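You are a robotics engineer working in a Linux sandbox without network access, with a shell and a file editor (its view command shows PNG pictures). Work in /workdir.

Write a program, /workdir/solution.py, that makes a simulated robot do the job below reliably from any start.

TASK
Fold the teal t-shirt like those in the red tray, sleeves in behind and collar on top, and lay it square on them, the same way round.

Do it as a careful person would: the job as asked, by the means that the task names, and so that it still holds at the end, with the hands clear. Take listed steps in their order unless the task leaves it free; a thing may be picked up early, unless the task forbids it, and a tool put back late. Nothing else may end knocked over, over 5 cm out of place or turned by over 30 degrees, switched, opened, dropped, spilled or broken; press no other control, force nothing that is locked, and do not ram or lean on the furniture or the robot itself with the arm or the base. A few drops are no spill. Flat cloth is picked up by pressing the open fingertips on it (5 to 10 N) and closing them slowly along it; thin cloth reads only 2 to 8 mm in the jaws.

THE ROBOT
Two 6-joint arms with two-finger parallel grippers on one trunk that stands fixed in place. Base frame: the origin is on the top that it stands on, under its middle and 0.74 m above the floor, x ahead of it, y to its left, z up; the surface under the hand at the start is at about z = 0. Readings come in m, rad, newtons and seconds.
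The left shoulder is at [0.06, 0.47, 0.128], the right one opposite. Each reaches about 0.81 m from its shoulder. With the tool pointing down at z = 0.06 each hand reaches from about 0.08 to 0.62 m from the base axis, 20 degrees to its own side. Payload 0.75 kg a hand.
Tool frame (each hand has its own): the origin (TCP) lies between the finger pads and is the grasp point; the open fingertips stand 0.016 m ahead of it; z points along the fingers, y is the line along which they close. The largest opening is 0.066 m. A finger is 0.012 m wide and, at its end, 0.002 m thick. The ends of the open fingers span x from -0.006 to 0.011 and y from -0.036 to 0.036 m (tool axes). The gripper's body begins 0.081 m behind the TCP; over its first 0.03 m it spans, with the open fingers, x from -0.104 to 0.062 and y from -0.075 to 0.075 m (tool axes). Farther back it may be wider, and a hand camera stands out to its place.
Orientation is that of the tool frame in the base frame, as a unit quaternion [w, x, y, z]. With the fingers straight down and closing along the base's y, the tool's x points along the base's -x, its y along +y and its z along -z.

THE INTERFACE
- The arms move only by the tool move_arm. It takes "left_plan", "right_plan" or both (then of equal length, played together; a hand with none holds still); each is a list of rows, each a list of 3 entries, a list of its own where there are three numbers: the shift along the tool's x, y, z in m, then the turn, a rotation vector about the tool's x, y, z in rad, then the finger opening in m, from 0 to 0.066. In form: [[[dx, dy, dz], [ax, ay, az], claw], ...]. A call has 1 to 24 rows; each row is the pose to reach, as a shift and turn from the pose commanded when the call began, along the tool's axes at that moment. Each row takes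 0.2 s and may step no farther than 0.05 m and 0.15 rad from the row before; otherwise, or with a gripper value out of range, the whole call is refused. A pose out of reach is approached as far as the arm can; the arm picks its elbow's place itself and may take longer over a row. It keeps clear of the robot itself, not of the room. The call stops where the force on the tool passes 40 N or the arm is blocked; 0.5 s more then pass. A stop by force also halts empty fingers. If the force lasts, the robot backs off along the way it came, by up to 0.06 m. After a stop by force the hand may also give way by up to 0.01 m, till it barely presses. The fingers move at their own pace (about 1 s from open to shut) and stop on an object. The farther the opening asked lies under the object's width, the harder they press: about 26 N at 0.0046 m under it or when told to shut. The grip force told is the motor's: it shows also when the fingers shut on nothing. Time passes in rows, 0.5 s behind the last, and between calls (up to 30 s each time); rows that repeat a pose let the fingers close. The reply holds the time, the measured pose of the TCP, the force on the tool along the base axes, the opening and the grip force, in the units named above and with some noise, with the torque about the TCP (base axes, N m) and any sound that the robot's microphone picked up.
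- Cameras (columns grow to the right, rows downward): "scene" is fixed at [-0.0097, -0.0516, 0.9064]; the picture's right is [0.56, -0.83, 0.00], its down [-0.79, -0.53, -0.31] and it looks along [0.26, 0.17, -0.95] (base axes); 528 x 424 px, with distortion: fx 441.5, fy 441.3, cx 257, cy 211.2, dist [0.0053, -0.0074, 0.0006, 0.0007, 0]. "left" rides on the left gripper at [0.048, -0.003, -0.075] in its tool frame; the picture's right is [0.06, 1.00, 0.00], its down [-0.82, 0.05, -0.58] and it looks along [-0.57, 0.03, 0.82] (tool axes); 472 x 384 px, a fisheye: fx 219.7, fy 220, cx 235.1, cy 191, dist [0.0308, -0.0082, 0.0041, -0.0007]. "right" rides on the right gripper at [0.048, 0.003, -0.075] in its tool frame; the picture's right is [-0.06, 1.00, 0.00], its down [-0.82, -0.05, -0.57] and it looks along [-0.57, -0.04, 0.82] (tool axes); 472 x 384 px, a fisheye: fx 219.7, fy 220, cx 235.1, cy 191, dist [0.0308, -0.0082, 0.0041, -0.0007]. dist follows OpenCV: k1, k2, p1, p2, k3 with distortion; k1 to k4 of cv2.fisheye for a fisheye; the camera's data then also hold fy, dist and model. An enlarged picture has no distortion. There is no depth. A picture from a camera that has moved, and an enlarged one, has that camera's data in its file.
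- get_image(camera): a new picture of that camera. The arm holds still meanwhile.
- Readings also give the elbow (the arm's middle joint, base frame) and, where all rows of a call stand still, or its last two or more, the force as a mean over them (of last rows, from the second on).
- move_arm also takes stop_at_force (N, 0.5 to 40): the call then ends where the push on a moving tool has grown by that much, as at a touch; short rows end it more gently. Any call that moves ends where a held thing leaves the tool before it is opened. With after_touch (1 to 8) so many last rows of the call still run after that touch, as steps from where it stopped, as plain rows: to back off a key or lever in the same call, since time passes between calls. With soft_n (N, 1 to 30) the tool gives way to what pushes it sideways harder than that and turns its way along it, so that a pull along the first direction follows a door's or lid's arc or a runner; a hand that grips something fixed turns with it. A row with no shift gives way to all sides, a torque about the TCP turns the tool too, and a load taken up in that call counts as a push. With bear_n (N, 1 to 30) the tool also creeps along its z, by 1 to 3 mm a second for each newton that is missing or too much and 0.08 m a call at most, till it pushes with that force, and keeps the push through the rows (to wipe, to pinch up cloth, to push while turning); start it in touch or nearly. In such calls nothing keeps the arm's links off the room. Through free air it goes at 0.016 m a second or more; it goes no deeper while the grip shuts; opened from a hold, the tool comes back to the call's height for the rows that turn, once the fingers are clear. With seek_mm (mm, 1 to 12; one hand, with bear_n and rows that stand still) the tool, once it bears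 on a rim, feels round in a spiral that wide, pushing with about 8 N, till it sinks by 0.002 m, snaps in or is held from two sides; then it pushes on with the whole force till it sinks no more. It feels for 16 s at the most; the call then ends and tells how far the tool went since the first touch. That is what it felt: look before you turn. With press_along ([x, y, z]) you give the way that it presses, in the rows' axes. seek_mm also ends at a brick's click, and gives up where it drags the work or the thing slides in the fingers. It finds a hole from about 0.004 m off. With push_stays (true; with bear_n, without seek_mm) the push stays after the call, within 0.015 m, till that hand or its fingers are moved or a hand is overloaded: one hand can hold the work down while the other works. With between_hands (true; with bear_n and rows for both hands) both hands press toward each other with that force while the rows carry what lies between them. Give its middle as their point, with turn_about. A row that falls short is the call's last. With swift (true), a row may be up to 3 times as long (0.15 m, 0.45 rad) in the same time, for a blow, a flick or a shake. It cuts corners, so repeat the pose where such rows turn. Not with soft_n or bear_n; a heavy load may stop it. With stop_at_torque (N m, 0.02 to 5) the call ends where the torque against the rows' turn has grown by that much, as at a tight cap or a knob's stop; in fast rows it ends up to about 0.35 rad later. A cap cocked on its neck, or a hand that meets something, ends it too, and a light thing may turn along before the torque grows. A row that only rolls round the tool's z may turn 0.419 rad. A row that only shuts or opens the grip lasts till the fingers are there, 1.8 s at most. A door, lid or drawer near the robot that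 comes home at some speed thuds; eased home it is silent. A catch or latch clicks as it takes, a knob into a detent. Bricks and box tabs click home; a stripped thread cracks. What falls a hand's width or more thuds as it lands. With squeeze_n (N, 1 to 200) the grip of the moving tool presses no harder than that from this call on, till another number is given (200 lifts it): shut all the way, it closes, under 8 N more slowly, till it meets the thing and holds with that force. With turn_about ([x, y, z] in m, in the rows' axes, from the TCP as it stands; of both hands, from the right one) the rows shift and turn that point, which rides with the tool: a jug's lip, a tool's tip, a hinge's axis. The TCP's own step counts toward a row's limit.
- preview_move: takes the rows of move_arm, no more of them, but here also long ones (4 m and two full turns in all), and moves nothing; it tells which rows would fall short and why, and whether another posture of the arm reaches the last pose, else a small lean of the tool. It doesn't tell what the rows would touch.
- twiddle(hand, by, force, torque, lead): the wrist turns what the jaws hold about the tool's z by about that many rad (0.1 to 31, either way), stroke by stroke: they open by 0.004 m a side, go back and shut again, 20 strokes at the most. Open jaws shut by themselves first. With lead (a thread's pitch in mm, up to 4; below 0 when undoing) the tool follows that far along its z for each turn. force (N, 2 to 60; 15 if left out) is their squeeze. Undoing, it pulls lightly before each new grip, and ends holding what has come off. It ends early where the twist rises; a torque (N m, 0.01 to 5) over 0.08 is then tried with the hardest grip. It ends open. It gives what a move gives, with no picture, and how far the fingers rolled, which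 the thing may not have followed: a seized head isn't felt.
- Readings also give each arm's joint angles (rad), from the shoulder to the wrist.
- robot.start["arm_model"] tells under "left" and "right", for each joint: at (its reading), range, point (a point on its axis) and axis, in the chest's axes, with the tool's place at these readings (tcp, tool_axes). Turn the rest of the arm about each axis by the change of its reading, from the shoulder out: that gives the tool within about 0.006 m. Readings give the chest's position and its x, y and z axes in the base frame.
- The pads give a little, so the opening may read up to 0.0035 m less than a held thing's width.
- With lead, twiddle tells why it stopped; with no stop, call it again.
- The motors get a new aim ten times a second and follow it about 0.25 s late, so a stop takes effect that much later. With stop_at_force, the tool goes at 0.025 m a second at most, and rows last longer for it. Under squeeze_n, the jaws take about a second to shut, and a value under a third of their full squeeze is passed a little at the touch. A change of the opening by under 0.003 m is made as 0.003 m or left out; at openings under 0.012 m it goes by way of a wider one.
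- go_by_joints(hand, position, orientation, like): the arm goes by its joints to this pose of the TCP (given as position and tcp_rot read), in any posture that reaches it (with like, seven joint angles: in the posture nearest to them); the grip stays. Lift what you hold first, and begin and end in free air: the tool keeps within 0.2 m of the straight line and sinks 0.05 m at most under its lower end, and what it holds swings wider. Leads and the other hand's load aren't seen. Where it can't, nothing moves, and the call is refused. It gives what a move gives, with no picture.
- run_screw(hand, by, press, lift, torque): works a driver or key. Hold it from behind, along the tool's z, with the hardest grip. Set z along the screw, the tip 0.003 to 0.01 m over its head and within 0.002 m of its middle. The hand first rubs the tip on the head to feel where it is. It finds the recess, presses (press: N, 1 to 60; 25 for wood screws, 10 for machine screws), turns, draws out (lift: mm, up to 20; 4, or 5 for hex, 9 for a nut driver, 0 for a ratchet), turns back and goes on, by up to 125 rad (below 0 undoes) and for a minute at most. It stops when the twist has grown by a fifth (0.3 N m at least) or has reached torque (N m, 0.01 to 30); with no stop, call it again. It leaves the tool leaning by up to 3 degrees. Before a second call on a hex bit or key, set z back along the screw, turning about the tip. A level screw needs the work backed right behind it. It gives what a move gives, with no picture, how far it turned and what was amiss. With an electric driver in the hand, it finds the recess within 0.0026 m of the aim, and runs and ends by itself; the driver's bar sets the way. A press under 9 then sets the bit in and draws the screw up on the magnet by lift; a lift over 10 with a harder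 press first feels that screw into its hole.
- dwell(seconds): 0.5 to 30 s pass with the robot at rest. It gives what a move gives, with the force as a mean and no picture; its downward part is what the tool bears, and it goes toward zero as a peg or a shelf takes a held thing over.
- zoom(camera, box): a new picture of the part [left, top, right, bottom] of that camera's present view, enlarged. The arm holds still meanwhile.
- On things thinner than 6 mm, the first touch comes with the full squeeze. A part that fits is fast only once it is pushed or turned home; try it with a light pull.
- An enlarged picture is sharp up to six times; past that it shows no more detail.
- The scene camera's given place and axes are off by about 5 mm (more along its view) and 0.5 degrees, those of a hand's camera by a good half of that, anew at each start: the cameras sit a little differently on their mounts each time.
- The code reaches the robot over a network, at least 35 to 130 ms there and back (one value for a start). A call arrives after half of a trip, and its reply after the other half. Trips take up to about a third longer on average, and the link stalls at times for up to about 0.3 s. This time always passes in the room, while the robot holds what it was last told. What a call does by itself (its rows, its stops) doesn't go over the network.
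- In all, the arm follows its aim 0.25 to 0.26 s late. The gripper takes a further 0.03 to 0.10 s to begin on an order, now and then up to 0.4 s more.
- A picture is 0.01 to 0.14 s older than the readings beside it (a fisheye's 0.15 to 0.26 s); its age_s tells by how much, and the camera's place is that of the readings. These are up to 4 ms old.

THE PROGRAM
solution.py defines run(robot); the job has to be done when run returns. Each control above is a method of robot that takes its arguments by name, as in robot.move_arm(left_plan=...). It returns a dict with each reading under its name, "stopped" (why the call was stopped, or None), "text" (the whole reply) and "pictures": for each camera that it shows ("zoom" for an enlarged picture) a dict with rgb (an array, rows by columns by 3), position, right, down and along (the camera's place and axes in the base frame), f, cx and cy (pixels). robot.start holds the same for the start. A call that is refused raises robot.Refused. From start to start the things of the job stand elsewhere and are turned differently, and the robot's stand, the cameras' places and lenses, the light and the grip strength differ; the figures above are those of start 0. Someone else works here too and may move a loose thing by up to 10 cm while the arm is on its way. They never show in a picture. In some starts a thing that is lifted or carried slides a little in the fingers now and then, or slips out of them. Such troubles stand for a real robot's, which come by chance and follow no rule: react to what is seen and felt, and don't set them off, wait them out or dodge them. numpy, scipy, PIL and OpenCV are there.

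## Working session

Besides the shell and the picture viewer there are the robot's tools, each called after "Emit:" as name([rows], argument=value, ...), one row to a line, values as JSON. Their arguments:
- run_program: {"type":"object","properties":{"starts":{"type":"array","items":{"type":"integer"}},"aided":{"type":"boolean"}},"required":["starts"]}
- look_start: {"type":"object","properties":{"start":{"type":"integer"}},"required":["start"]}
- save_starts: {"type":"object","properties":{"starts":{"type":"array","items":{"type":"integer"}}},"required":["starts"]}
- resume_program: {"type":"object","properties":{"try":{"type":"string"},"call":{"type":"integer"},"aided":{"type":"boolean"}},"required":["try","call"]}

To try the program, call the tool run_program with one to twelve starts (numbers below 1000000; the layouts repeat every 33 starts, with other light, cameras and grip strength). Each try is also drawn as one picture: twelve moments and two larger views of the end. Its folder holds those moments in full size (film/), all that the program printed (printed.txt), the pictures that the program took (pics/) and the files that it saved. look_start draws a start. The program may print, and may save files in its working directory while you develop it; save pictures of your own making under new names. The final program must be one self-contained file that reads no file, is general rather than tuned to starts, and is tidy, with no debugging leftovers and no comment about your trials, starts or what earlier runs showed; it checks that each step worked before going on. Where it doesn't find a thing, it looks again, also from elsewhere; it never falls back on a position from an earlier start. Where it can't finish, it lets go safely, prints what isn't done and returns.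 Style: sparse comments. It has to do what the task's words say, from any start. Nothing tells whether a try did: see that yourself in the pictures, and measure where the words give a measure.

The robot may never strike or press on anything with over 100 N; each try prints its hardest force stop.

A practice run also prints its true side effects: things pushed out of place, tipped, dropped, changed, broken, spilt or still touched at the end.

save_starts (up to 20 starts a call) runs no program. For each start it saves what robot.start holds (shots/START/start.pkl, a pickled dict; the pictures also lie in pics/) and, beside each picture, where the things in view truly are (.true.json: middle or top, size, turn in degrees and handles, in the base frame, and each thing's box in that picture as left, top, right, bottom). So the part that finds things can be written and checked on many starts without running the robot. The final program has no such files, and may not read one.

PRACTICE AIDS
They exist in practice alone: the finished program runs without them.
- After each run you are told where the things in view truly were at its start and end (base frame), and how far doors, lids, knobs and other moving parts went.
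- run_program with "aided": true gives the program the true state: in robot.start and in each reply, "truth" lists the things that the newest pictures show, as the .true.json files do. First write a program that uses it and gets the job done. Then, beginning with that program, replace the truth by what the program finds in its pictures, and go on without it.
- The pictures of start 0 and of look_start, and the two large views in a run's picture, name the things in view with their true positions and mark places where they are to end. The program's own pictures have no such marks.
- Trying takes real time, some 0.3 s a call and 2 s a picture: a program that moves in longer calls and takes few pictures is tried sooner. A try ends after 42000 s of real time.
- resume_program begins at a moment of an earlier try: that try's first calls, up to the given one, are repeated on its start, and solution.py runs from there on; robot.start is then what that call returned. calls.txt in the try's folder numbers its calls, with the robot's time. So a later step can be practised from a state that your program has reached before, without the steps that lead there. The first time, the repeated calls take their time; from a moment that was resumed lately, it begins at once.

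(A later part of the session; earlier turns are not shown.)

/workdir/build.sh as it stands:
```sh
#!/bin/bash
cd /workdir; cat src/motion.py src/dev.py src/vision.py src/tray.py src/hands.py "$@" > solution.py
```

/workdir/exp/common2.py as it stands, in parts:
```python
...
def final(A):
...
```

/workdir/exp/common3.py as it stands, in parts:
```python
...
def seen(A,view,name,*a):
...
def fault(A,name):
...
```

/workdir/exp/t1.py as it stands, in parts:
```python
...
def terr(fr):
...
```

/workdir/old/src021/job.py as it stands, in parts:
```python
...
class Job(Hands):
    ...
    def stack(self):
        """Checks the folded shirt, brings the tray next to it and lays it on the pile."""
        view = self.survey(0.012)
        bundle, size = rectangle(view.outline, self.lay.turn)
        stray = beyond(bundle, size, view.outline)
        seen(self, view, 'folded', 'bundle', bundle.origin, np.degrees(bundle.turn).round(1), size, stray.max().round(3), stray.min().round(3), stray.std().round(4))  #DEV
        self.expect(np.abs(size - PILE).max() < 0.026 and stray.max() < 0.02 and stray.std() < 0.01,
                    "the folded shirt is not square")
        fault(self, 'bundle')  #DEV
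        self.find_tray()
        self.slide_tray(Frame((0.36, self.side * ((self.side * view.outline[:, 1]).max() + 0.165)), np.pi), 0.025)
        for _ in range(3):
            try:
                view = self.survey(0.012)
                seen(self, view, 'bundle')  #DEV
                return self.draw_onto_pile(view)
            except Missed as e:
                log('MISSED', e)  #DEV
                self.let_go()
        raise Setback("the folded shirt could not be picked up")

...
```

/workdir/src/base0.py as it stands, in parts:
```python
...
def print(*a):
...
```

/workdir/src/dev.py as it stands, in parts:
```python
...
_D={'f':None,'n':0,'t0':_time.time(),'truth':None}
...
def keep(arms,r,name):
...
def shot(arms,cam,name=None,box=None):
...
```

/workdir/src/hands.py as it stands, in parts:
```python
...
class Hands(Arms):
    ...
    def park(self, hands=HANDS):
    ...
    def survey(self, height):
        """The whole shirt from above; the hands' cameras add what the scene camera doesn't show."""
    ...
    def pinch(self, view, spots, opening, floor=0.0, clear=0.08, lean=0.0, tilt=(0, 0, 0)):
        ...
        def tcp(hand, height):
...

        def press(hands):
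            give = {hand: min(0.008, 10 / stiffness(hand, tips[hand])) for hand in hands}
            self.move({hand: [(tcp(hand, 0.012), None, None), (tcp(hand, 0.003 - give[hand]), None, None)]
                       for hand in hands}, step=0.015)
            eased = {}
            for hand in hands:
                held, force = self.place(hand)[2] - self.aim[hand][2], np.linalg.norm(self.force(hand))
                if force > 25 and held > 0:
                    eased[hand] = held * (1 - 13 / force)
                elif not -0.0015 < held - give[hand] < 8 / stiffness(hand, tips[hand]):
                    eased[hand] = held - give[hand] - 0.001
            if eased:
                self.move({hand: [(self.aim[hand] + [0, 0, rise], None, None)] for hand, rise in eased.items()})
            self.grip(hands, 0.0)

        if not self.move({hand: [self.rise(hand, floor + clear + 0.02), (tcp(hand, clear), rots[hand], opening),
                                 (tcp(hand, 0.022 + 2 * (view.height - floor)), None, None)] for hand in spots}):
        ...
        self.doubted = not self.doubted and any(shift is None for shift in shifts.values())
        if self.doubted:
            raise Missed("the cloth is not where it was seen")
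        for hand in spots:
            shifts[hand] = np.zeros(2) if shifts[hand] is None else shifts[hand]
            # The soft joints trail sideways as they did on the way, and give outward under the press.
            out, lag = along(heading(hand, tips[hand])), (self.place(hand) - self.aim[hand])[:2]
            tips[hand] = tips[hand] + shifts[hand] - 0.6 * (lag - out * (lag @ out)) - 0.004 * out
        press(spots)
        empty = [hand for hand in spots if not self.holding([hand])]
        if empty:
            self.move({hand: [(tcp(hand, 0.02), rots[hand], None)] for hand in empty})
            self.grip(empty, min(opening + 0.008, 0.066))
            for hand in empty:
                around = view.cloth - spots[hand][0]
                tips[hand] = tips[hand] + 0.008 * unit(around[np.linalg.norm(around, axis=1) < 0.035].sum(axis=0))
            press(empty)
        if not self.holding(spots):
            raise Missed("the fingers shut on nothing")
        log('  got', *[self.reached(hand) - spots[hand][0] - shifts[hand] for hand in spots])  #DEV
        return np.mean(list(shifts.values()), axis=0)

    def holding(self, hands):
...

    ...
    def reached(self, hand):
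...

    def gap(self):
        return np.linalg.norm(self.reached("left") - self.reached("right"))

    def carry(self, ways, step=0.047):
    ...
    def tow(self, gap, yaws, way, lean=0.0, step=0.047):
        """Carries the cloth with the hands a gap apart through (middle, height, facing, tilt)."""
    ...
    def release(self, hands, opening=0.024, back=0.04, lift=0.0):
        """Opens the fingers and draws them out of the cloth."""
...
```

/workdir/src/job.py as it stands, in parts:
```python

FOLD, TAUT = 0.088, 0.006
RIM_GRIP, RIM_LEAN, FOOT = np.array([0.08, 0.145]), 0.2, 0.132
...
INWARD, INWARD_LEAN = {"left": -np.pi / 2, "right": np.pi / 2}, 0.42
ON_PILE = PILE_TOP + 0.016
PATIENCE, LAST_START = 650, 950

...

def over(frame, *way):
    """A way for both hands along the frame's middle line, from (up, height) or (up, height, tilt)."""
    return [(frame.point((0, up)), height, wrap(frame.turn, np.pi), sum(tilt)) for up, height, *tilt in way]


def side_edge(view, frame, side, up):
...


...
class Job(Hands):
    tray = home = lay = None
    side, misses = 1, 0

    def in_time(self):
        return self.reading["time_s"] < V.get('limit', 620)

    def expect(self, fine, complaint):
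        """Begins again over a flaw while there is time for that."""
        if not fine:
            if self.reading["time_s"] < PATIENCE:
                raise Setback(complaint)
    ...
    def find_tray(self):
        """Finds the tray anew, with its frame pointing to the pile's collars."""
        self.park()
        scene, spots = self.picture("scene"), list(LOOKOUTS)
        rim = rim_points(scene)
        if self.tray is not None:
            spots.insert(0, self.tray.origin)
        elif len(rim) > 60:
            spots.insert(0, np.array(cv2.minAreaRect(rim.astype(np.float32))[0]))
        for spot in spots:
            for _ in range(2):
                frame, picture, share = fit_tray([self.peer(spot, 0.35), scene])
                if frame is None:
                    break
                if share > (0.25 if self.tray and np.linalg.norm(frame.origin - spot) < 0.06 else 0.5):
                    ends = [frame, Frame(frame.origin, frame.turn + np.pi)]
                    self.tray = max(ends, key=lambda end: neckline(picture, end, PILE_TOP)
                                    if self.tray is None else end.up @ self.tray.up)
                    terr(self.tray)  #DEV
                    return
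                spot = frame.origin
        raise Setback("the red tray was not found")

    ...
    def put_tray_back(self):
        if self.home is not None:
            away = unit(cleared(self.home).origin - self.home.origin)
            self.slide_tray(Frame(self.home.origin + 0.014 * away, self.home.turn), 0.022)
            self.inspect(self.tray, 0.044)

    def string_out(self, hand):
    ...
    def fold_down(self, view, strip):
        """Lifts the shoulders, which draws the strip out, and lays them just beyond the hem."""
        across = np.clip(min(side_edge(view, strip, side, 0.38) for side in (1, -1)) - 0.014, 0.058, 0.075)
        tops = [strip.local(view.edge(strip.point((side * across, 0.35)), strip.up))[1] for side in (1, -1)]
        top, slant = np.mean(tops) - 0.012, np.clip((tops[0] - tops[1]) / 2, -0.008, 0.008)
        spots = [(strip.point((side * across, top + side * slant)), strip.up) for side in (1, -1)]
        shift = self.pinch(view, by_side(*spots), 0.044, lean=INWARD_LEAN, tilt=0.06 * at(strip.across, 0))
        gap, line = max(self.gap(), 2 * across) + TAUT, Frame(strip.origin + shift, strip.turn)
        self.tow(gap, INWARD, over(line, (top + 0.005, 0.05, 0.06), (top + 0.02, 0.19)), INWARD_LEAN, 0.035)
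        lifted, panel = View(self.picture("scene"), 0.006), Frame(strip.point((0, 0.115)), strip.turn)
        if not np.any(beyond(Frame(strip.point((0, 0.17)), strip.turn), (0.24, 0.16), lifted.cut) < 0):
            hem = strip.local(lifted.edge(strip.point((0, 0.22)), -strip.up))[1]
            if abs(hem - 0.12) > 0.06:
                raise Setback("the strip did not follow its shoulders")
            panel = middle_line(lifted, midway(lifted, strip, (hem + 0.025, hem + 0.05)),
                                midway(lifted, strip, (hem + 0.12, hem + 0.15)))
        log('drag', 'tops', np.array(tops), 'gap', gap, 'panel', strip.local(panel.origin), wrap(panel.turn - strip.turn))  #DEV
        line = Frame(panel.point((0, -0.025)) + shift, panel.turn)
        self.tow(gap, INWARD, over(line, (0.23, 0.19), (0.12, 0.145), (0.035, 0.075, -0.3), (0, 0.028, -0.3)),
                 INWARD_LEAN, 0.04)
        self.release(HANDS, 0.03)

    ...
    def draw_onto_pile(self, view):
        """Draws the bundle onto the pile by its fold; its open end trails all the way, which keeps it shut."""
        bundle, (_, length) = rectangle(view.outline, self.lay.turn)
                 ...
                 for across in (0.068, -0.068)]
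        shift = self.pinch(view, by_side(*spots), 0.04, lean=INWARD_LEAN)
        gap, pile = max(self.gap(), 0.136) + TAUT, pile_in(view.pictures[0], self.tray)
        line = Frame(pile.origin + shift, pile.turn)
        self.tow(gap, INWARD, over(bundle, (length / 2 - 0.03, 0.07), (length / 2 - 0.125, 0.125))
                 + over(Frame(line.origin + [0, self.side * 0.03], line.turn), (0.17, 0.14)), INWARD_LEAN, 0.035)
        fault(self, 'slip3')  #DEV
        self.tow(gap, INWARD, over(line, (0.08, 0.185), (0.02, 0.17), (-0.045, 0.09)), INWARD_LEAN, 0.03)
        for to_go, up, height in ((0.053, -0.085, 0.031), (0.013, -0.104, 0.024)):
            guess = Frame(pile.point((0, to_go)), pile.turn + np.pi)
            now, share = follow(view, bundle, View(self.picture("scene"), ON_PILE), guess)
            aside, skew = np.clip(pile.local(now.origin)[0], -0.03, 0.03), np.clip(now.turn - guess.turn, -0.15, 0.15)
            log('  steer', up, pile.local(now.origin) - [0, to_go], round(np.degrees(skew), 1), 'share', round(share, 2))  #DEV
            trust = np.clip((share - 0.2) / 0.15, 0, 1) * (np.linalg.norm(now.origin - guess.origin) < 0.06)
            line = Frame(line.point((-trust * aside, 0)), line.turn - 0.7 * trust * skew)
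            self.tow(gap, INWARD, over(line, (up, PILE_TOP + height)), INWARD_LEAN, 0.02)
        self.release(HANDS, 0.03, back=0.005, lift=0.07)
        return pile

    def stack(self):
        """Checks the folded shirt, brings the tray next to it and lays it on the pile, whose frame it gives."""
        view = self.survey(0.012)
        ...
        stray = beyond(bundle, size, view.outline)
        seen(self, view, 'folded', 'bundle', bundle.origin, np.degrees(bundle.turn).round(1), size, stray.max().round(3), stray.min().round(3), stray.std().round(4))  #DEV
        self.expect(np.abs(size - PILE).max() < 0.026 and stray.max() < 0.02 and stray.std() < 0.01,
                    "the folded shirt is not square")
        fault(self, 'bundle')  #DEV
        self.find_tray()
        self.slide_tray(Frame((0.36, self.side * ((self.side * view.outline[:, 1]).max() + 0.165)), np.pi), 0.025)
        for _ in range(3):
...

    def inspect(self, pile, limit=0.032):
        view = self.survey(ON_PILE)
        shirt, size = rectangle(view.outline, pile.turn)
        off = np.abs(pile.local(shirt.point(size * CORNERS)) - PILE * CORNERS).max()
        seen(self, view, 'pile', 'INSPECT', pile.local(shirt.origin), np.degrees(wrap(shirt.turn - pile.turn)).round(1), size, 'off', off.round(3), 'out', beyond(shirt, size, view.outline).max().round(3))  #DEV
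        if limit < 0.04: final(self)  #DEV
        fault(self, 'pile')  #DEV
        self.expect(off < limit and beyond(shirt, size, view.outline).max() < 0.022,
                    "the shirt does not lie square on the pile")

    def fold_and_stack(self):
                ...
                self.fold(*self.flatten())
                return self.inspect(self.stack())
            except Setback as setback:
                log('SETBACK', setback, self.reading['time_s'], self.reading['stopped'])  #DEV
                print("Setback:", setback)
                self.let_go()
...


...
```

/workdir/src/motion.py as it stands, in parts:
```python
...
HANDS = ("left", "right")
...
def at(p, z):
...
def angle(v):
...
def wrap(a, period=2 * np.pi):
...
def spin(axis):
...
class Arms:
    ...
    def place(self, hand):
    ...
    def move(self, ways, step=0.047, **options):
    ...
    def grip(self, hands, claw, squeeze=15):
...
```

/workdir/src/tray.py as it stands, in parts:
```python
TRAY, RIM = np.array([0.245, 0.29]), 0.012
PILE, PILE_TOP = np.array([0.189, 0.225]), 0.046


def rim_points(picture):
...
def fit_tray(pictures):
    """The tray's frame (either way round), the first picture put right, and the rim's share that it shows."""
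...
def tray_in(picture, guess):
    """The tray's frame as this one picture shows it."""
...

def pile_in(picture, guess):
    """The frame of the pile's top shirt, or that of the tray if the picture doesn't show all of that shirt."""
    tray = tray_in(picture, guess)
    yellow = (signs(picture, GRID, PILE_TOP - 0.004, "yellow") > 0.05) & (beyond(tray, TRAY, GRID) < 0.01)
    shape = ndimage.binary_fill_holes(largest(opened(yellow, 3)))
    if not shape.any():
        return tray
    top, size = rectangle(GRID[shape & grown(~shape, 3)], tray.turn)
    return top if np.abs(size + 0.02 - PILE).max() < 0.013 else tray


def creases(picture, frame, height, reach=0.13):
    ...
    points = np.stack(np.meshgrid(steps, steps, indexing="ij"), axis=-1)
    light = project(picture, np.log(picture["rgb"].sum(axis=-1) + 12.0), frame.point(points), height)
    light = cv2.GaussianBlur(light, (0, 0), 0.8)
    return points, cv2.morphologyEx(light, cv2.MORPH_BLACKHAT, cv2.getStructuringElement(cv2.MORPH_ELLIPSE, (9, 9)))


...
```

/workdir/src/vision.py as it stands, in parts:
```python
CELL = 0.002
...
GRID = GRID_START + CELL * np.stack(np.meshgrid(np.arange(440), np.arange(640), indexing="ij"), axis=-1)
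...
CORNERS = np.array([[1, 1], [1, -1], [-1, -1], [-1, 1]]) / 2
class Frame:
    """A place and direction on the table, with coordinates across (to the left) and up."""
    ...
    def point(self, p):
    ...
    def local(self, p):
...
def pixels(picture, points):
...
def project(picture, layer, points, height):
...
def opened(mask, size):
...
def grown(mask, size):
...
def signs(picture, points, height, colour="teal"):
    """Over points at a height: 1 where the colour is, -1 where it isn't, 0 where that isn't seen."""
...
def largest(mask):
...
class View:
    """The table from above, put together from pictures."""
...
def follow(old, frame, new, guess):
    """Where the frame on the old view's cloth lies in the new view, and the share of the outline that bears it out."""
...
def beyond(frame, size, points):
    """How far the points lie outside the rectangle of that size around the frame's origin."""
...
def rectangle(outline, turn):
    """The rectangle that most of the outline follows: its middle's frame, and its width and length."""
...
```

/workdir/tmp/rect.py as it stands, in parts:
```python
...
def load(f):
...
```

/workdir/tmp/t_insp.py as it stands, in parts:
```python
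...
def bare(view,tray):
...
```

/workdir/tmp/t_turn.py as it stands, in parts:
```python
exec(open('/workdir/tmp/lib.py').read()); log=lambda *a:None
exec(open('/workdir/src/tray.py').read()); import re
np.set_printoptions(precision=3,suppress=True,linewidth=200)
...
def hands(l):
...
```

```bash
cd /workdir; python3 - <<'EOF'
def sub(f,*pairs):
    s=open(f).read()
    for a,b in pairs:
        assert s.count(a)==1,(f,a,s.count(a)); s=s.replace(a,b)
    open(f,'w').write(s)

sub('src/hands.py',
('''            self.grip(hands, 0.0)

        if not self.move''','''            before = {hand: self.place(hand) for hand in hands}
            self.grip(hands, 0.0)
            return {hand: (self.place(hand) - before[hand]) @ rots[hand][:, 1] for hand in hands}

        if not self.move'''),
('''        press(spots)
        empty = [hand for hand in spots if not self.holding([hand])]
        if empty:
            self.move({hand: [(tcp(hand, 0.02), rots[hand], None)] for hand in empty})
            self.grip(empty, min(opening + 0.008, 0.066))
            for hand in empty:
''','''        drifts = press(spots)
        empty = [hand for hand in spots if not self.holding([hand])]
        if empty:
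            # A shutting hand drifts toward the finger that bears, so the other one is set lower.
            rots.update({hand: rots[hand] @ spin([np.clip(-12 * drifts[hand], -0.1, 0.1), 0, 0]) for hand in empty})
            self.move({hand: [(tcp(hand, 0.02), rots[hand], None)] for hand in empty})
            self.grip(empty, min(opening + 0.008, 0.066))
            for hand in empty:
'''),
('''    def gap(self):
        return np.linalg.norm(self.reached("left") - self.reached("right"))
''','''    def span(self):
        return self.reached("left") - self.reached("right")

    def gap(self):
        return np.linalg.norm(self.span())
'''))

sub('src/tray.py',
('''def pile_in(picture, guess):
    """The frame of the pile's top shirt, or that of the tray if the picture doesn't show all of that shirt."""
    tray = tray_in(picture, guess)
    yellow = (signs(picture, GRID, PILE_TOP - 0.004, "yellow") > 0.05) & (beyond(tray, TRAY, GRID) < 0.01)
    shape = ndimage.binary_fill_holes(largest(opened(yellow, 3)))
    if not shape.any():
        return tray
    top, size = rectangle(GRID[shape & grown(~shape, 3)], tray.turn)
    return top if np.abs(size + 0.02 - PILE).max() < 0.013 else tray
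''','''def pile_shape(picture, tray):
    return opened((signs(picture, GRID, PILE_TOP - 0.004, "yellow") > 0.05) & (beyond(tray, TRAY, GRID) < 0.01), 3)


def seat_in(picture, tray):
    """How the pile's top shirt sits in the tray's frame; None if the picture doesn't show all of it."""
    shape = ndimage.binary_fill_holes(largest(pile_shape(picture, tray)))
    if not shape.any():
        return None
    top, size = rectangle(tray.local(GRID[shape & grown(~shape, 3)]) @ [[0, 1], [1, 0]], 0)
    return top if np.abs(size + 0.02 - PILE).max() < 0.013 else None


def seated(seat, tray):
    return Frame(tray.point(seat.origin[::-1]), tray.turn + seat.turn)


def lightness(picture, points, height):
    return project(picture, np.log(picture["rgb"].sum(axis=-1) + 12.0), points, height)
'''),
('''    light = project(picture, np.log(picture["rgb"].sum(axis=-1) + 12.0), frame.point(points), height)
    light = cv2.GaussianBlur(light, (0, 0), 0.8)
''','''    light = cv2.GaussianBlur(lightness(picture, frame.point(points), height), (0, 0), 0.8)
'''))
open('src/tray.py','a').write('''

def rumples(view, neck):
    """The area of creases on a folded shirt, leaving out its motif and collar."""
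    picture = view.pictures[0]
    light, teal = lightness(picture, GRID, view.height), signs(picture, GRID, view.height)
    motif = (light > np.median(light[view.shape & (teal > 0)]) + 0.2) & (view.depth > 0.03)
    panel = (view.depth > 0.016) & ~grown(motif | (teal == 0), 13) & (np.linalg.norm(GRID - neck, axis=-1) > 0.075)
    return np.sum(ndimage.gaussian_gradient_magnitude(light, 1.0)[panel] > 0.04) * CELL ** 2


def misplacement(picture, tray, seat):
    """The most that a corner or flap of the teal shirt is off the pile, or that the pile is left bare."""
    view, pile = View(picture, ON_PILE), seated(seat, tray)
    if view.area < 0.02:
        return np.inf
    shirt, size = rectangle(view.outline, pile.turn)
    corners = np.abs(pile.local(shirt.point(size * CORNERS)) - PILE * CORNERS).max()
    flaps = beyond(shirt, size, np.r_[view.outline, GRID[pile_shape(picture, tray)]]).max()
    log('  INSPECT', pile.local(shirt.origin), np.degrees(wrap(shirt.turn - pile.turn)).round(1), size, 'off', corners.round(3), 'out', beyond(shirt, size, view.outline).max().round(3), 'flaps', flaps.round(3), 'rumples', round(1e6 * rumples(view, shirt.point((0, size[1] / 2)))))  #DEV
    return max(corners, flaps + 0.006)
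''')
sub('src/tray.py',('PILE, PILE_TOP = np.array([0.189, 0.225]), 0.046\n','PILE, PILE_TOP = np.array([0.189, 0.225]), 0.046\nON_PILE = PILE_TOP + 0.016\n'))

sub('src/job.py',
('FOLD, TAUT = 0.088, 0.006','FOLD, TAUT = 0.083, 0.006'),
('ON_PILE = PILE_TOP + 0.016\n',''),
('''def over(frame, *way):
    """A way for both hands along the frame's middle line, from (up, height) or (up, height, tilt)."""
    return [(frame.point((0, up)), height, wrap(frame.turn, np.pi), sum(tilt)) for up, height, *tilt in way]
''','''def over(frame, *way, slant=0.0):
    """A way for both hands along the frame's middle line, from (up, height) or (up, height, tilt)."""
    return [(frame.point((0, up)), height, wrap(frame.turn, np.pi) + slant, sum(tilt)) for up, height, *tilt in way]
'''),
('''    tray = home = lay = None
    side, misses = 1, 0
''','''    tray = tray_picture = home = lay = None
    seat, side, misses = Frame((0, 0), 0), 1, 0
'''),
('if share > (0.25 if self.tray and','if share > (0.17 if self.tray and'),
('''                    terr(self.tray)  #DEV
''','''                    self.tray_picture, self.seat = picture, seat_in(picture, self.tray) or self.seat
                    log('  seat', self.seat.origin, np.degrees(self.seat.turn).round(1))  #DEV
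'''),
('''            self.inspect(self.tray, 0.044)
''','''            self.inspect(0.032)
'''),
('panel.point((0, -0.025))','panel.point((0, -0.03))'),
('''        gap, pile = max(self.gap(), 0.136) + TAUT, pile_in(view.pictures[0], self.tray)
        line = Frame(pile.origin + shift, pile.turn)
        self.tow(gap, INWARD, over(bundle, (length / 2 - 0.03, 0.07), (length / 2 - 0.125, 0.125))
                 + over(Frame(line.origin + [0, self.side * 0.03], line.turn), (0.17, 0.14)), INWARD_LEAN, 0.035)
        fault(self, 'slip3')  #DEV
        self.tow(gap, INWARD, over(line, (0.08, 0.185), (0.02, 0.17), (-0.045, 0.09)), INWARD_LEAN, 0.03)
        for to_go, up, height in ((0.053, -0.085, 0.031), (0.013, -0.104, 0.024)):
            guess = Frame(pile.point((0, to_go)), pile.turn + np.pi)
            now, share = follow(view, bundle, View(self.picture("scene"), ON_PILE), guess)
            aside, skew = np.clip(pile.local(now.origin)[0], -0.03, 0.03), np.clip(now.turn - guess.turn, -0.15, 0.15)
            log('  steer', up, pile.local(now.origin) - [0, to_go], round(np.degrees(skew), 1), 'share', round(share, 2))  #DEV
            trust = np.clip((share - 0.2) / 0.15, 0, 1) * (np.linalg.norm(now.origin - guess.origin) < 0.06)
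            line = Frame(line.point((-trust * aside, 0)), line.turn - 0.7 * trust * skew)
            self.tow(gap, INWARD, over(line, (up, PILE_TOP + height)), INWARD_LEAN, 0.02)
        self.release(HANDS, 0.03, back=0.005, lift=0.07)
        return pile
''','''        gap, pile = max(self.gap(), 0.136) + TAUT, seated(self.seat, tray_in(view.pictures[0], self.tray))
        line = Frame(pile.origin + shift, pile.turn)
        # The hands keep their slant to the bundle, so that its sides come square to the pile.
        slant = np.clip(wrap(angle(self.span()) - angle(bundle.across)), -0.12, 0.12)
        log('  slant', np.degrees(slant).round(1), 'pile', pile.origin, np.degrees(pile.turn).round(1))  #DEV

        def draw(step, *way, frame):
            self.tow(gap, INWARD, over(frame, *way, slant=slant), INWARD_LEAN, step)

        self.tow(gap, INWARD, over(bundle, (length / 2 - 0.03, 0.07), (length / 2 - 0.125, 0.125), slant=slant)
                 + over(Frame(line.origin + [0, self.side * 0.03], line.turn), (0.17, 0.14), slant=slant),
                 INWARD_LEAN, 0.035)
        self.tow(gap, INWARD, over(line, (0.08, 0.185), (0.02, 0.17), (-0.045, 0.095), slant=slant), INWARD_LEAN, 0.03)
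        for to_go, up, height in ((0.056, -0.086, 0.039), (0.015, -0.107, 0.031)):
            guess = Frame(pile.point((0, to_go)), pile.turn + np.pi)
            now, share = follow(view, bundle, View(self.picture("scene"), ON_PILE), guess)
            log('  steer', up, pile.local(now.origin) - [0, to_go], round(np.degrees(now.turn - guess.turn), 1), 'share', round(share, 2))  #DEV
            trust = np.clip((share - 0.12) / 0.18, 0, 1) * (np.linalg.norm(now.origin - guess.origin) < 0.06)
            line = Frame(line.point((-trust * np.clip(pile.local(now.origin)[0], -0.03, 0.03), 0)), line.turn)
            self.tow(gap, INWARD, over(line, (up, PILE_TOP + height), slant=slant), INWARD_LEAN, 0.02)
        self.release(HANDS, 0.03, back=0.005, lift=0.07)
'''),
('''
        def draw(step, *way, frame):
            self.tow(gap, INWARD, over(frame, *way, slant=slant), INWARD_LEAN, step)

''',''),
('''brings the tray next to it and lays it on the pile, whose frame it gives."""''','''brings the tray next to it and lays it on the pile."""'''),
('''stray.std().round(4))  #DEV''','''stray.std().round(4), 'rumples', round(1e6 * rumples(view, bundle.point((0, -size[1] / 2)))))  #DEV'''),
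('''                    "the folded shirt is not square")
''','''                    "the folded shirt is not square")
        self.expect(rumples(view, bundle.point((0, -size[1] / 2))) < 0.0016, "the folded shirt is not smooth")
'''),
('''    def inspect(self, pile, limit=0.032):
        view = self.survey(ON_PILE)
        shirt, size = rectangle(view.outline, pile.turn)
        off = np.abs(pile.local(shirt.point(size * CORNERS)) - PILE * CORNERS).max()
        seen(self, view, 'pile', 'INSPECT', pile.local(shirt.origin), np.degrees(wrap(shirt.turn - pile.turn)).round(1), size, 'off', off.round(3), 'out', beyond(shirt, size, view.outline).max().round(3))  #DEV
        if limit < 0.04: final(self)  #DEV
        fault(self, 'pile')  #DEV
        self.expect(off < limit and beyond(shirt, size, view.outline).max() < 0.022,
                    "the shirt does not lie square on the pile")
''','''    def inspect(self, limit):
        off = misplacement(self.tray_picture, self.tray, self.seat)
        if limit < 0.03: final(self)  #DEV
        self.expect(off < limit, "the shirt does not lie square on the pile")
'''),
('''                return self.inspect(self.stack())
''','''                self.stack()
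                self.find_tray()
                return self.inspect(0.027)
'''))
EOF
cat > tmp/t_insp2.py <<'EOF'
exec(open('/workdir/tmp/lib.py').read())
np.set_printoptions(precision=3,suppress=True,linewidth=200)
log=lambda *a:print(*a) if 'INSPECT' in a[0] else None
exec(open('/workdir/src/tray.py').read()); import re
def pic(d,l):
    c,_=load(glob.glob(f"{d}/r{int(re.search(r'pic([0-9]+)',l)[1]):03d}_*.pkl")[0]); c=dict(c); c.pop('masks',None); return c
for pat in sys.argv[1:]:
  for d in sorted(glob.glob('/workdir/runs/'+pat)):
    L=[l for l in open(d+'/log.txt') if 'TEXT' not in l]
    T=[i for i,l in enumerate(L) if l.startswith('  tray')]
    Bs=[i for i,l in enumerate(L) if 'LOOK bundle' in l]
    for B in Bs:
      seat=Frame((0,0),0)
      for i in [[t for t in T if t<B][-1]]+[t for t in T if t>B][:1]:
        hand=pic(d,[l for l in L[:i] if re.match(r'  pic.* (left|right)$',l.strip('\n'))][-1]); sc=pic(d,[l for l in L[:i] if re.match(r'  pic.* scene$',l.strip('\n'))][-1])
        tr,p,share=fit_tray([hand,sc])
        tr=max([tr,Frame(tr.origin,tr.turn+np.pi)],key=lambda f:-f.up[0] if i<B or tr.origin[1]>0 else f.up@prev.up if abs(f.up@prev.up)>.3 else 0); prev=tr
        s=seat_in(p,tr); seat=s or seat
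        if i<B: print(d[-3:],'seat',s and s.origin,s and round(np.degrees(s.turn),1),end='')
        else: m=misplacement(p,tr,seat); print('      =>',round(m,3),s)
EOF
python3 tmp/t_insp2.py '026_*' '022_*' 2>&1 | paste - - | cut -c1-200
```

```text
462 seat [-0.    -0.002] 1.4  INSPECT [-0.007 -0.004] 3.1 [0.212 0.207] off 0.024 out 0.016 flaps 0.016 rumples 800	      => 0.024 None
463 seat [ 0.001 -0.001] 1.6  INSPECT [-0.007 -0.005] -5.1 [0.205 0.203] off 0.025 out 0.01 flaps 0.019 rumples 732	      => 0.025 None
463 seat [-0.016 -0.003] 6.0  INSPECT [0.004 0.002] -8.8 [0.197 0.215] off 0.023 out 0.013 flaps 0.013 rumples 40	      => 0.023 None
465 seat [ 0.    -0.002] 1.8  INSPECT [-0.001 -0.003] -1.2 [0.215 0.205] off 0.016 out 0.013 flaps 0.013 rumples 16	      => 0.019 None
467 seat [-0.001 -0.003] 1.9  INSPECT [-0.001 -0.003] 0.3 [0.191 0.213] off 0.009 out 0.011 flaps 0.011 rumples 72	      => 0.017 None
469 seat [ 0.001 -0.003] 2.3  INSPECT [-0.002 -0.001] -4.5 [0.202 0.208] off 0.018 out 0.013 flaps 0.013 rumples 592	      => 0.019 None
469 seat [ 0.001 -0.005] 2.1  INSPECT [ 0.005 -0.003] 2.1 [0.195 0.207] off 0.015 out 0.011 flaps 0.011 rumples 1388	      => 0.017 None
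470 seat [ 0.    -0.002] 2.0  INSPECT [-0.002 -0.002] 0.4 [0.2   0.216] off 0.008 out 0.012 flaps 0.012 rumples 52	      => 0.018 None
472 seat [-0.001 -0.002] 2.2  INSPECT [-0.003 -0.008] -7.0 [0.202 0.212] off 0.028 out 0.015 flaps 0.015 rumples 92	      => 0.028 None
475 seat [-0.    -0.002] 2.1  INSPECT [-0.002  0.004] -2.8 [0.197 0.21 ] off 0.016 out 0.012 flaps 0.012 rumples 100	      => 0.018 None
477 seat [-0.    -0.003] 2.1  INSPECT [ 0.001 -0.003] 0.7 [0.206 0.204] off 0.014 out 0.008 flaps 0.023 rumples 816	      => 0.029 None
478 seat [-0.    -0.002] 1.8  INSPECT [-0.006  0.004] -2.3 [0.209 0.209] off 0.021 out 0.019 flaps 0.019 rumples 32	      => 0.025 None
482 seat [-0. -0.] 1.7  INSPECT [-0.007 -0.004] -5.8 [0.194 0.213] off 0.02 out 0.011 flaps 0.011 rumples 476	      => 0.02 None
490 seat [-0.001 -0.002] 1.6  INSPECT [0.002 0.003] -0.6 [0.187 0.212] off 0.011 out 0.015 flaps 0.015 rumples 208	      => 0.021 None
363 seat None None  INSPECT [0.008 0.024] -5.4 [0.196 0.211] off 0.041 out 0.01 flaps 0.01 rumples 124	      => 0.041 None
370 seat [ 0.    -0.003] 1.8  INSPECT [-0.001 -0.003] 1.9 [0.204 0.196] off 0.022 out 0.01 flaps 0.017 rumples 2212	      => 0.023 None
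378 seat [-0.008 -0.032] 17.3  INSPECT [ 0.004 -0.001] -0.8 [0.189 0.21 ] off 0.01 out 0.015 flaps 0.015 rumples 240	      => 0.021 None
386 seat [ 0.    -0.002] 2.1  INSPECT [-0.005  0.002] -4.0 [0.2   0.216] off 0.017 out 0.01 flaps 0.01 rumples 60	      => 0.017 None
389 seat None None  INSPECT [-0.002 -0.008] 2.1 [0.194 0.213] off 0.017 out 0.01 flaps 0.01 rumples 388	      => 0.017 None
390 seat [ 0.    -0.001] 1.4  INSPECT [-0.012 -0.002] -1.9 [0.197 0.206] off 0.019 out 0.01 flaps 0.01 rumples 432	      => 0.019 None
```

```bash
cd /workdir; python3 - <<'EOF'
s=open('src/tray.py').read()
s=s.replace('''    top, size = rectangle(tray.local(GRID[shape & grown(~shape, 3)]) @ [[0, 1], [1, 0]], 0)
    return top if np.abs(size + 0.02 - PILE).max() < 0.013 else None
''','''    top, size = rectangle(GRID[shape & grown(~shape, 3)], tray.turn)
    return Frame(tray.local(top.origin), top.turn - tray.turn) if np.abs(size + 0.02 - PILE).max() < 0.013 else None
''').replace('tray.point(seat.origin[::-1])','tray.point(seat.origin)')
open('src/tray.py','w').write(s)
EOF
python3 tmp/t_insp2.py '026_start46[23]' 2>&1 | paste - - | cut -c1-200
cat > exp/common3.py <<'EOF'

V={}
def seen(A,view,name,*a):
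    log('LOOK',name,round(view.area,4),len(view.pictures),*a); keep(A,{'pictures':{'scene':{k:v for k,v in view.pictures[0].items() if k!='masks'}},'truth':_D['truth']},'V'+name); _D['calls']-=1
def final(A):
    A.park(); c=shot(A,'scene','end'); u,v=pixels(c,np.array([at(A.tray.point(p),z) for p in TRAY/2*[[1,1],[1,-1],[-1,1],[-1,-1]] for z in(0,.07)]))
    box=[max(u.min()-12,0),max(v.min()-12,0),min(u.max()+12,527),min(v.max()+12,423)]
    if box[2]-box[0]>60 and box[3]-box[1]>60: shot(A,'scene','Zend',box)
def begin(A): pass
def fault(A,name): pass
def edges(view,frame):
    for s in (1,-1): log('  edges', s, np.array([side_edge(view, frame, s, up) for up in (0.025, 0.06, 0.12, 0.2, 0.29, 0.34, 0.38)]))
EOF
./build.sh src/job.py exp/common3.py; sed -n 70,120p tmp/fake.py; time python3 tmp/fake.py 0 1 2 7 8 2>&1 | tail -20 | cut -c1-250
```

```text
462 seat [-0.002 -0.   ] 1.4  INSPECT [-0.007 -0.004] 3.1 [0.212 0.207] off 0.024 out 0.016 flaps 0.016 rumples 800	      => 0.024 None
463 seat [-0.001  0.001] 1.6  INSPECT [-0.007 -0.005] -5.1 [0.205 0.203] off 0.025 out 0.01 flaps 0.019 rumples 732	      => 0.025 None
463 seat [-0.003 -0.016] 6.0  INSPECT [0.004 0.002] -8.8 [0.197 0.215] off 0.023 out 0.013 flaps 0.013 rumples 40	      => 0.023 None
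        hit=lambda z:(c['position']+D*((z-c['position'][2])/np.minimum(D[...,2],-1e-3))[...,None])[...,:2]
        t=np.radians(s.pile['yaw']); A=np.array([[np.cos(t),np.sin(t)],[-np.sin(t),np.cos(t)]])
        for z,w,l,col in((.012,.245,.29,(160,80,75)),(.044,.189,.229,(220,190,70))):
            im[(abs((hit(z)-s.pile['centre'][:2])@A.T)<[w/2,l/2]).all(-1)]=col
        q=(hit(.044)-s.pile['centre'][:2])@A.T; im[(abs(np.hypot(q[...,0],q[...,1]-.102)-.057)<.003)&(q[...,1]<.1)]=(180,150,50)
        P=s.P+([.12,0] if len(s.held)==2 and s.tip('left')[0]>.45 and s.tip('left')[2]>.15 else 0); M=np.zeros((600,800),np.uint8); I=np.clip(np.round((P+[.2,.8])/.002).astype(int),0,[599,799]); M[I[:,0],I[:,1]]=1; M=cv2.morphologyEx(M,cv2.MORPH_CLOSE,np.ones((3,3)))
        I=np.clip(np.round((hit(s.z)+[.2,.8])/.002),0,[599,799]).astype(int); im[M[I[...,0],I[...,1]]>0]=(80,160,160)
        if s.sun is not None: im[np.linalg.norm(hit(s.z)-s.sun,axis=-1)<0.015]=(230,220,120)
        return dict(c,rgb=im)
    def get_image(s,camera):
        c=dict(s.start['pictures'][camera]); c.pop('masks',None)
        if camera!='scene':
            R=s.R(camera); c['position']=s.r[camera+'_position']+R.apply(s.cam[camera][0]); c['right'],c['down'],c['along']=R.apply(s.cam[camera][1])
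        return {'stopped':None,'text':'','pictures':{camera:s.render(c)},'truth':s.start['truth']}
    def zoom(s,camera,box): r=s.get_image(camera); r['pictures']['zoom']=r['pictures'].pop(camera); return r
    def go_by_joints(s,hand,position,orientation,like): s.r=dict(s.r,**{hand+'_position':position,hand+'_tcp_rot':orientation}); return s.r
    def dwell(s,seconds): return s.r
if __name__=='__main__':
    sys.path.insert(0,'/workdir'); import solution,shutil
    for n in sys.argv[1:]:
        shutil.rmtree(f'/tmp/fk/{n}',ignore_errors=True); os.makedirs(f'/tmp/fk/{n}'); os.chdir(f'/tmp/fk/{n}')
        if hasattr(solution,'_D'): solution._D.update(f=None,n=0,calls=0)
        f=Fake(int(n)); solution.run(f); print(n,'ok',round(f.r['time_s']),'short:',f.short[:2],len(f.short),'roll',f.roll,'bend',f.bend)
0 ok 430 short: [] 0 roll (np.float64(2.71), 'right', [0.18, 0.18, 0.38], 149) bend (np.float64(0.32), 'left', [0.17, 0.17, 0.04], 290)
1 ok 231 short: [] 0 roll (np.float64(1.41), 'left', [0.14, -0.05, 0.06], 81) bend (np.float64(0.33), 'right', [0.17, -0.17, 0.04], 149)
2 ok 216 short: [] 0 roll (np.float64(1.4), 'left', [0.15, -0.06, 0.12], 69) bend (np.float64(0.33), 'right', [0.17, -0.17, 0.04], 135)
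7 ok 431 short: [] 0 roll (np.float64(2.69), 'right', [0.18, 0.17, 0.38], 150) bend (np.float64(0.33), 'left', [0.17, 0.17, 0.04], 289)
8 ok 221 short: [] 0 roll (np.float64(1.41), 'left', [0.15, -0.06, 0.12], 76) bend (np.float64(0.32), 'right', [0.17, -0.17, 0.04], 139)
real	1m1.018s
user	1m5.143s
sys	0m7.853s
```

```bash
cd /workdir; for n in 0 1 8; do grep -E 'LOOK folded|INSPECT|slant|steer|SETB|GAVE|MISSED' /tmp/fk/$n/log.txt | cut -c1-170; done; mkdir -p old/src027; cp src/*.py old/src027/; python3 -c "
for s in (495,502,510,496,497,499,501,504,507,512,515,519): print(s,s%33,end='; ')"
```

```text
LOOK folded 0.041 1 bundle [0.27  0.084] -1.1 [0.171 0.237] 0.009 -0.011 0.0034 rumples 0
  slant 0.4 pile [ 0.358 -0.173] 178.2
  steer -0.086 [-0.08   0.048] 6.6 share 0.28
  steer -0.107 [-0.08   0.089] 6.5 share 0.28
  INSPECT [0.003 0.004] 0.0 [0.186 0.227] off 0.005 out 0.002 flaps 0.002 rumples 0
  INSPECT [0.006 0.006] -0.0 [0.185 0.227] off 0.008 out 0.002 flaps 0.002 rumples 0
LOOK folded 0.0412 1 bundle [ 0.267 -0.082] -0.6 [0.171 0.238] 0.008 -0.009 0.0032 rumples 0
  slant -0.5 pile [0.356 0.174] 180.5
  steer -0.086 [0.085 0.041] -6.3 share 0.27
  steer -0.107 [0.085 0.082] -6.2 share 0.27
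  INSPECT [0.002 0.004] 0.0 [0.186 0.228] off 0.005 out 0.002 flaps 0.002 rumples 0
  INSPECT [0.002 0.003] -0.0 [0.186 0.226] off 0.004 out 0.003 flaps 0.003 rumples 0
LOOK folded 0.0412 1 bundle [ 0.275 -0.076] -0.5 [0.172 0.237] 0.008 -0.011 0.0033 rumples 0
  slant -0.2 pile [0.358 0.185] 179.0
  steer -0.086 [ 0.127 -0.012] -26.8 share 0.03
  steer -0.107 [0.082 0.051] -4.9 share 0.28
  INSPECT [0.002 0.003] 0.1 [0.186 0.227] off 0.004 out 0.002 flaps 0.002 rumples 0
  INSPECT [0.002 0.003] 0.0 [0.185 0.227] off 0.005 out 0.002 flaps 0.002 rumples 0
495 0; 502 7; 510 15; 496 1; 497 2; 499 4; 501 6; 504 9; 507 12; 512 17; 515 20; 519 24; 
```

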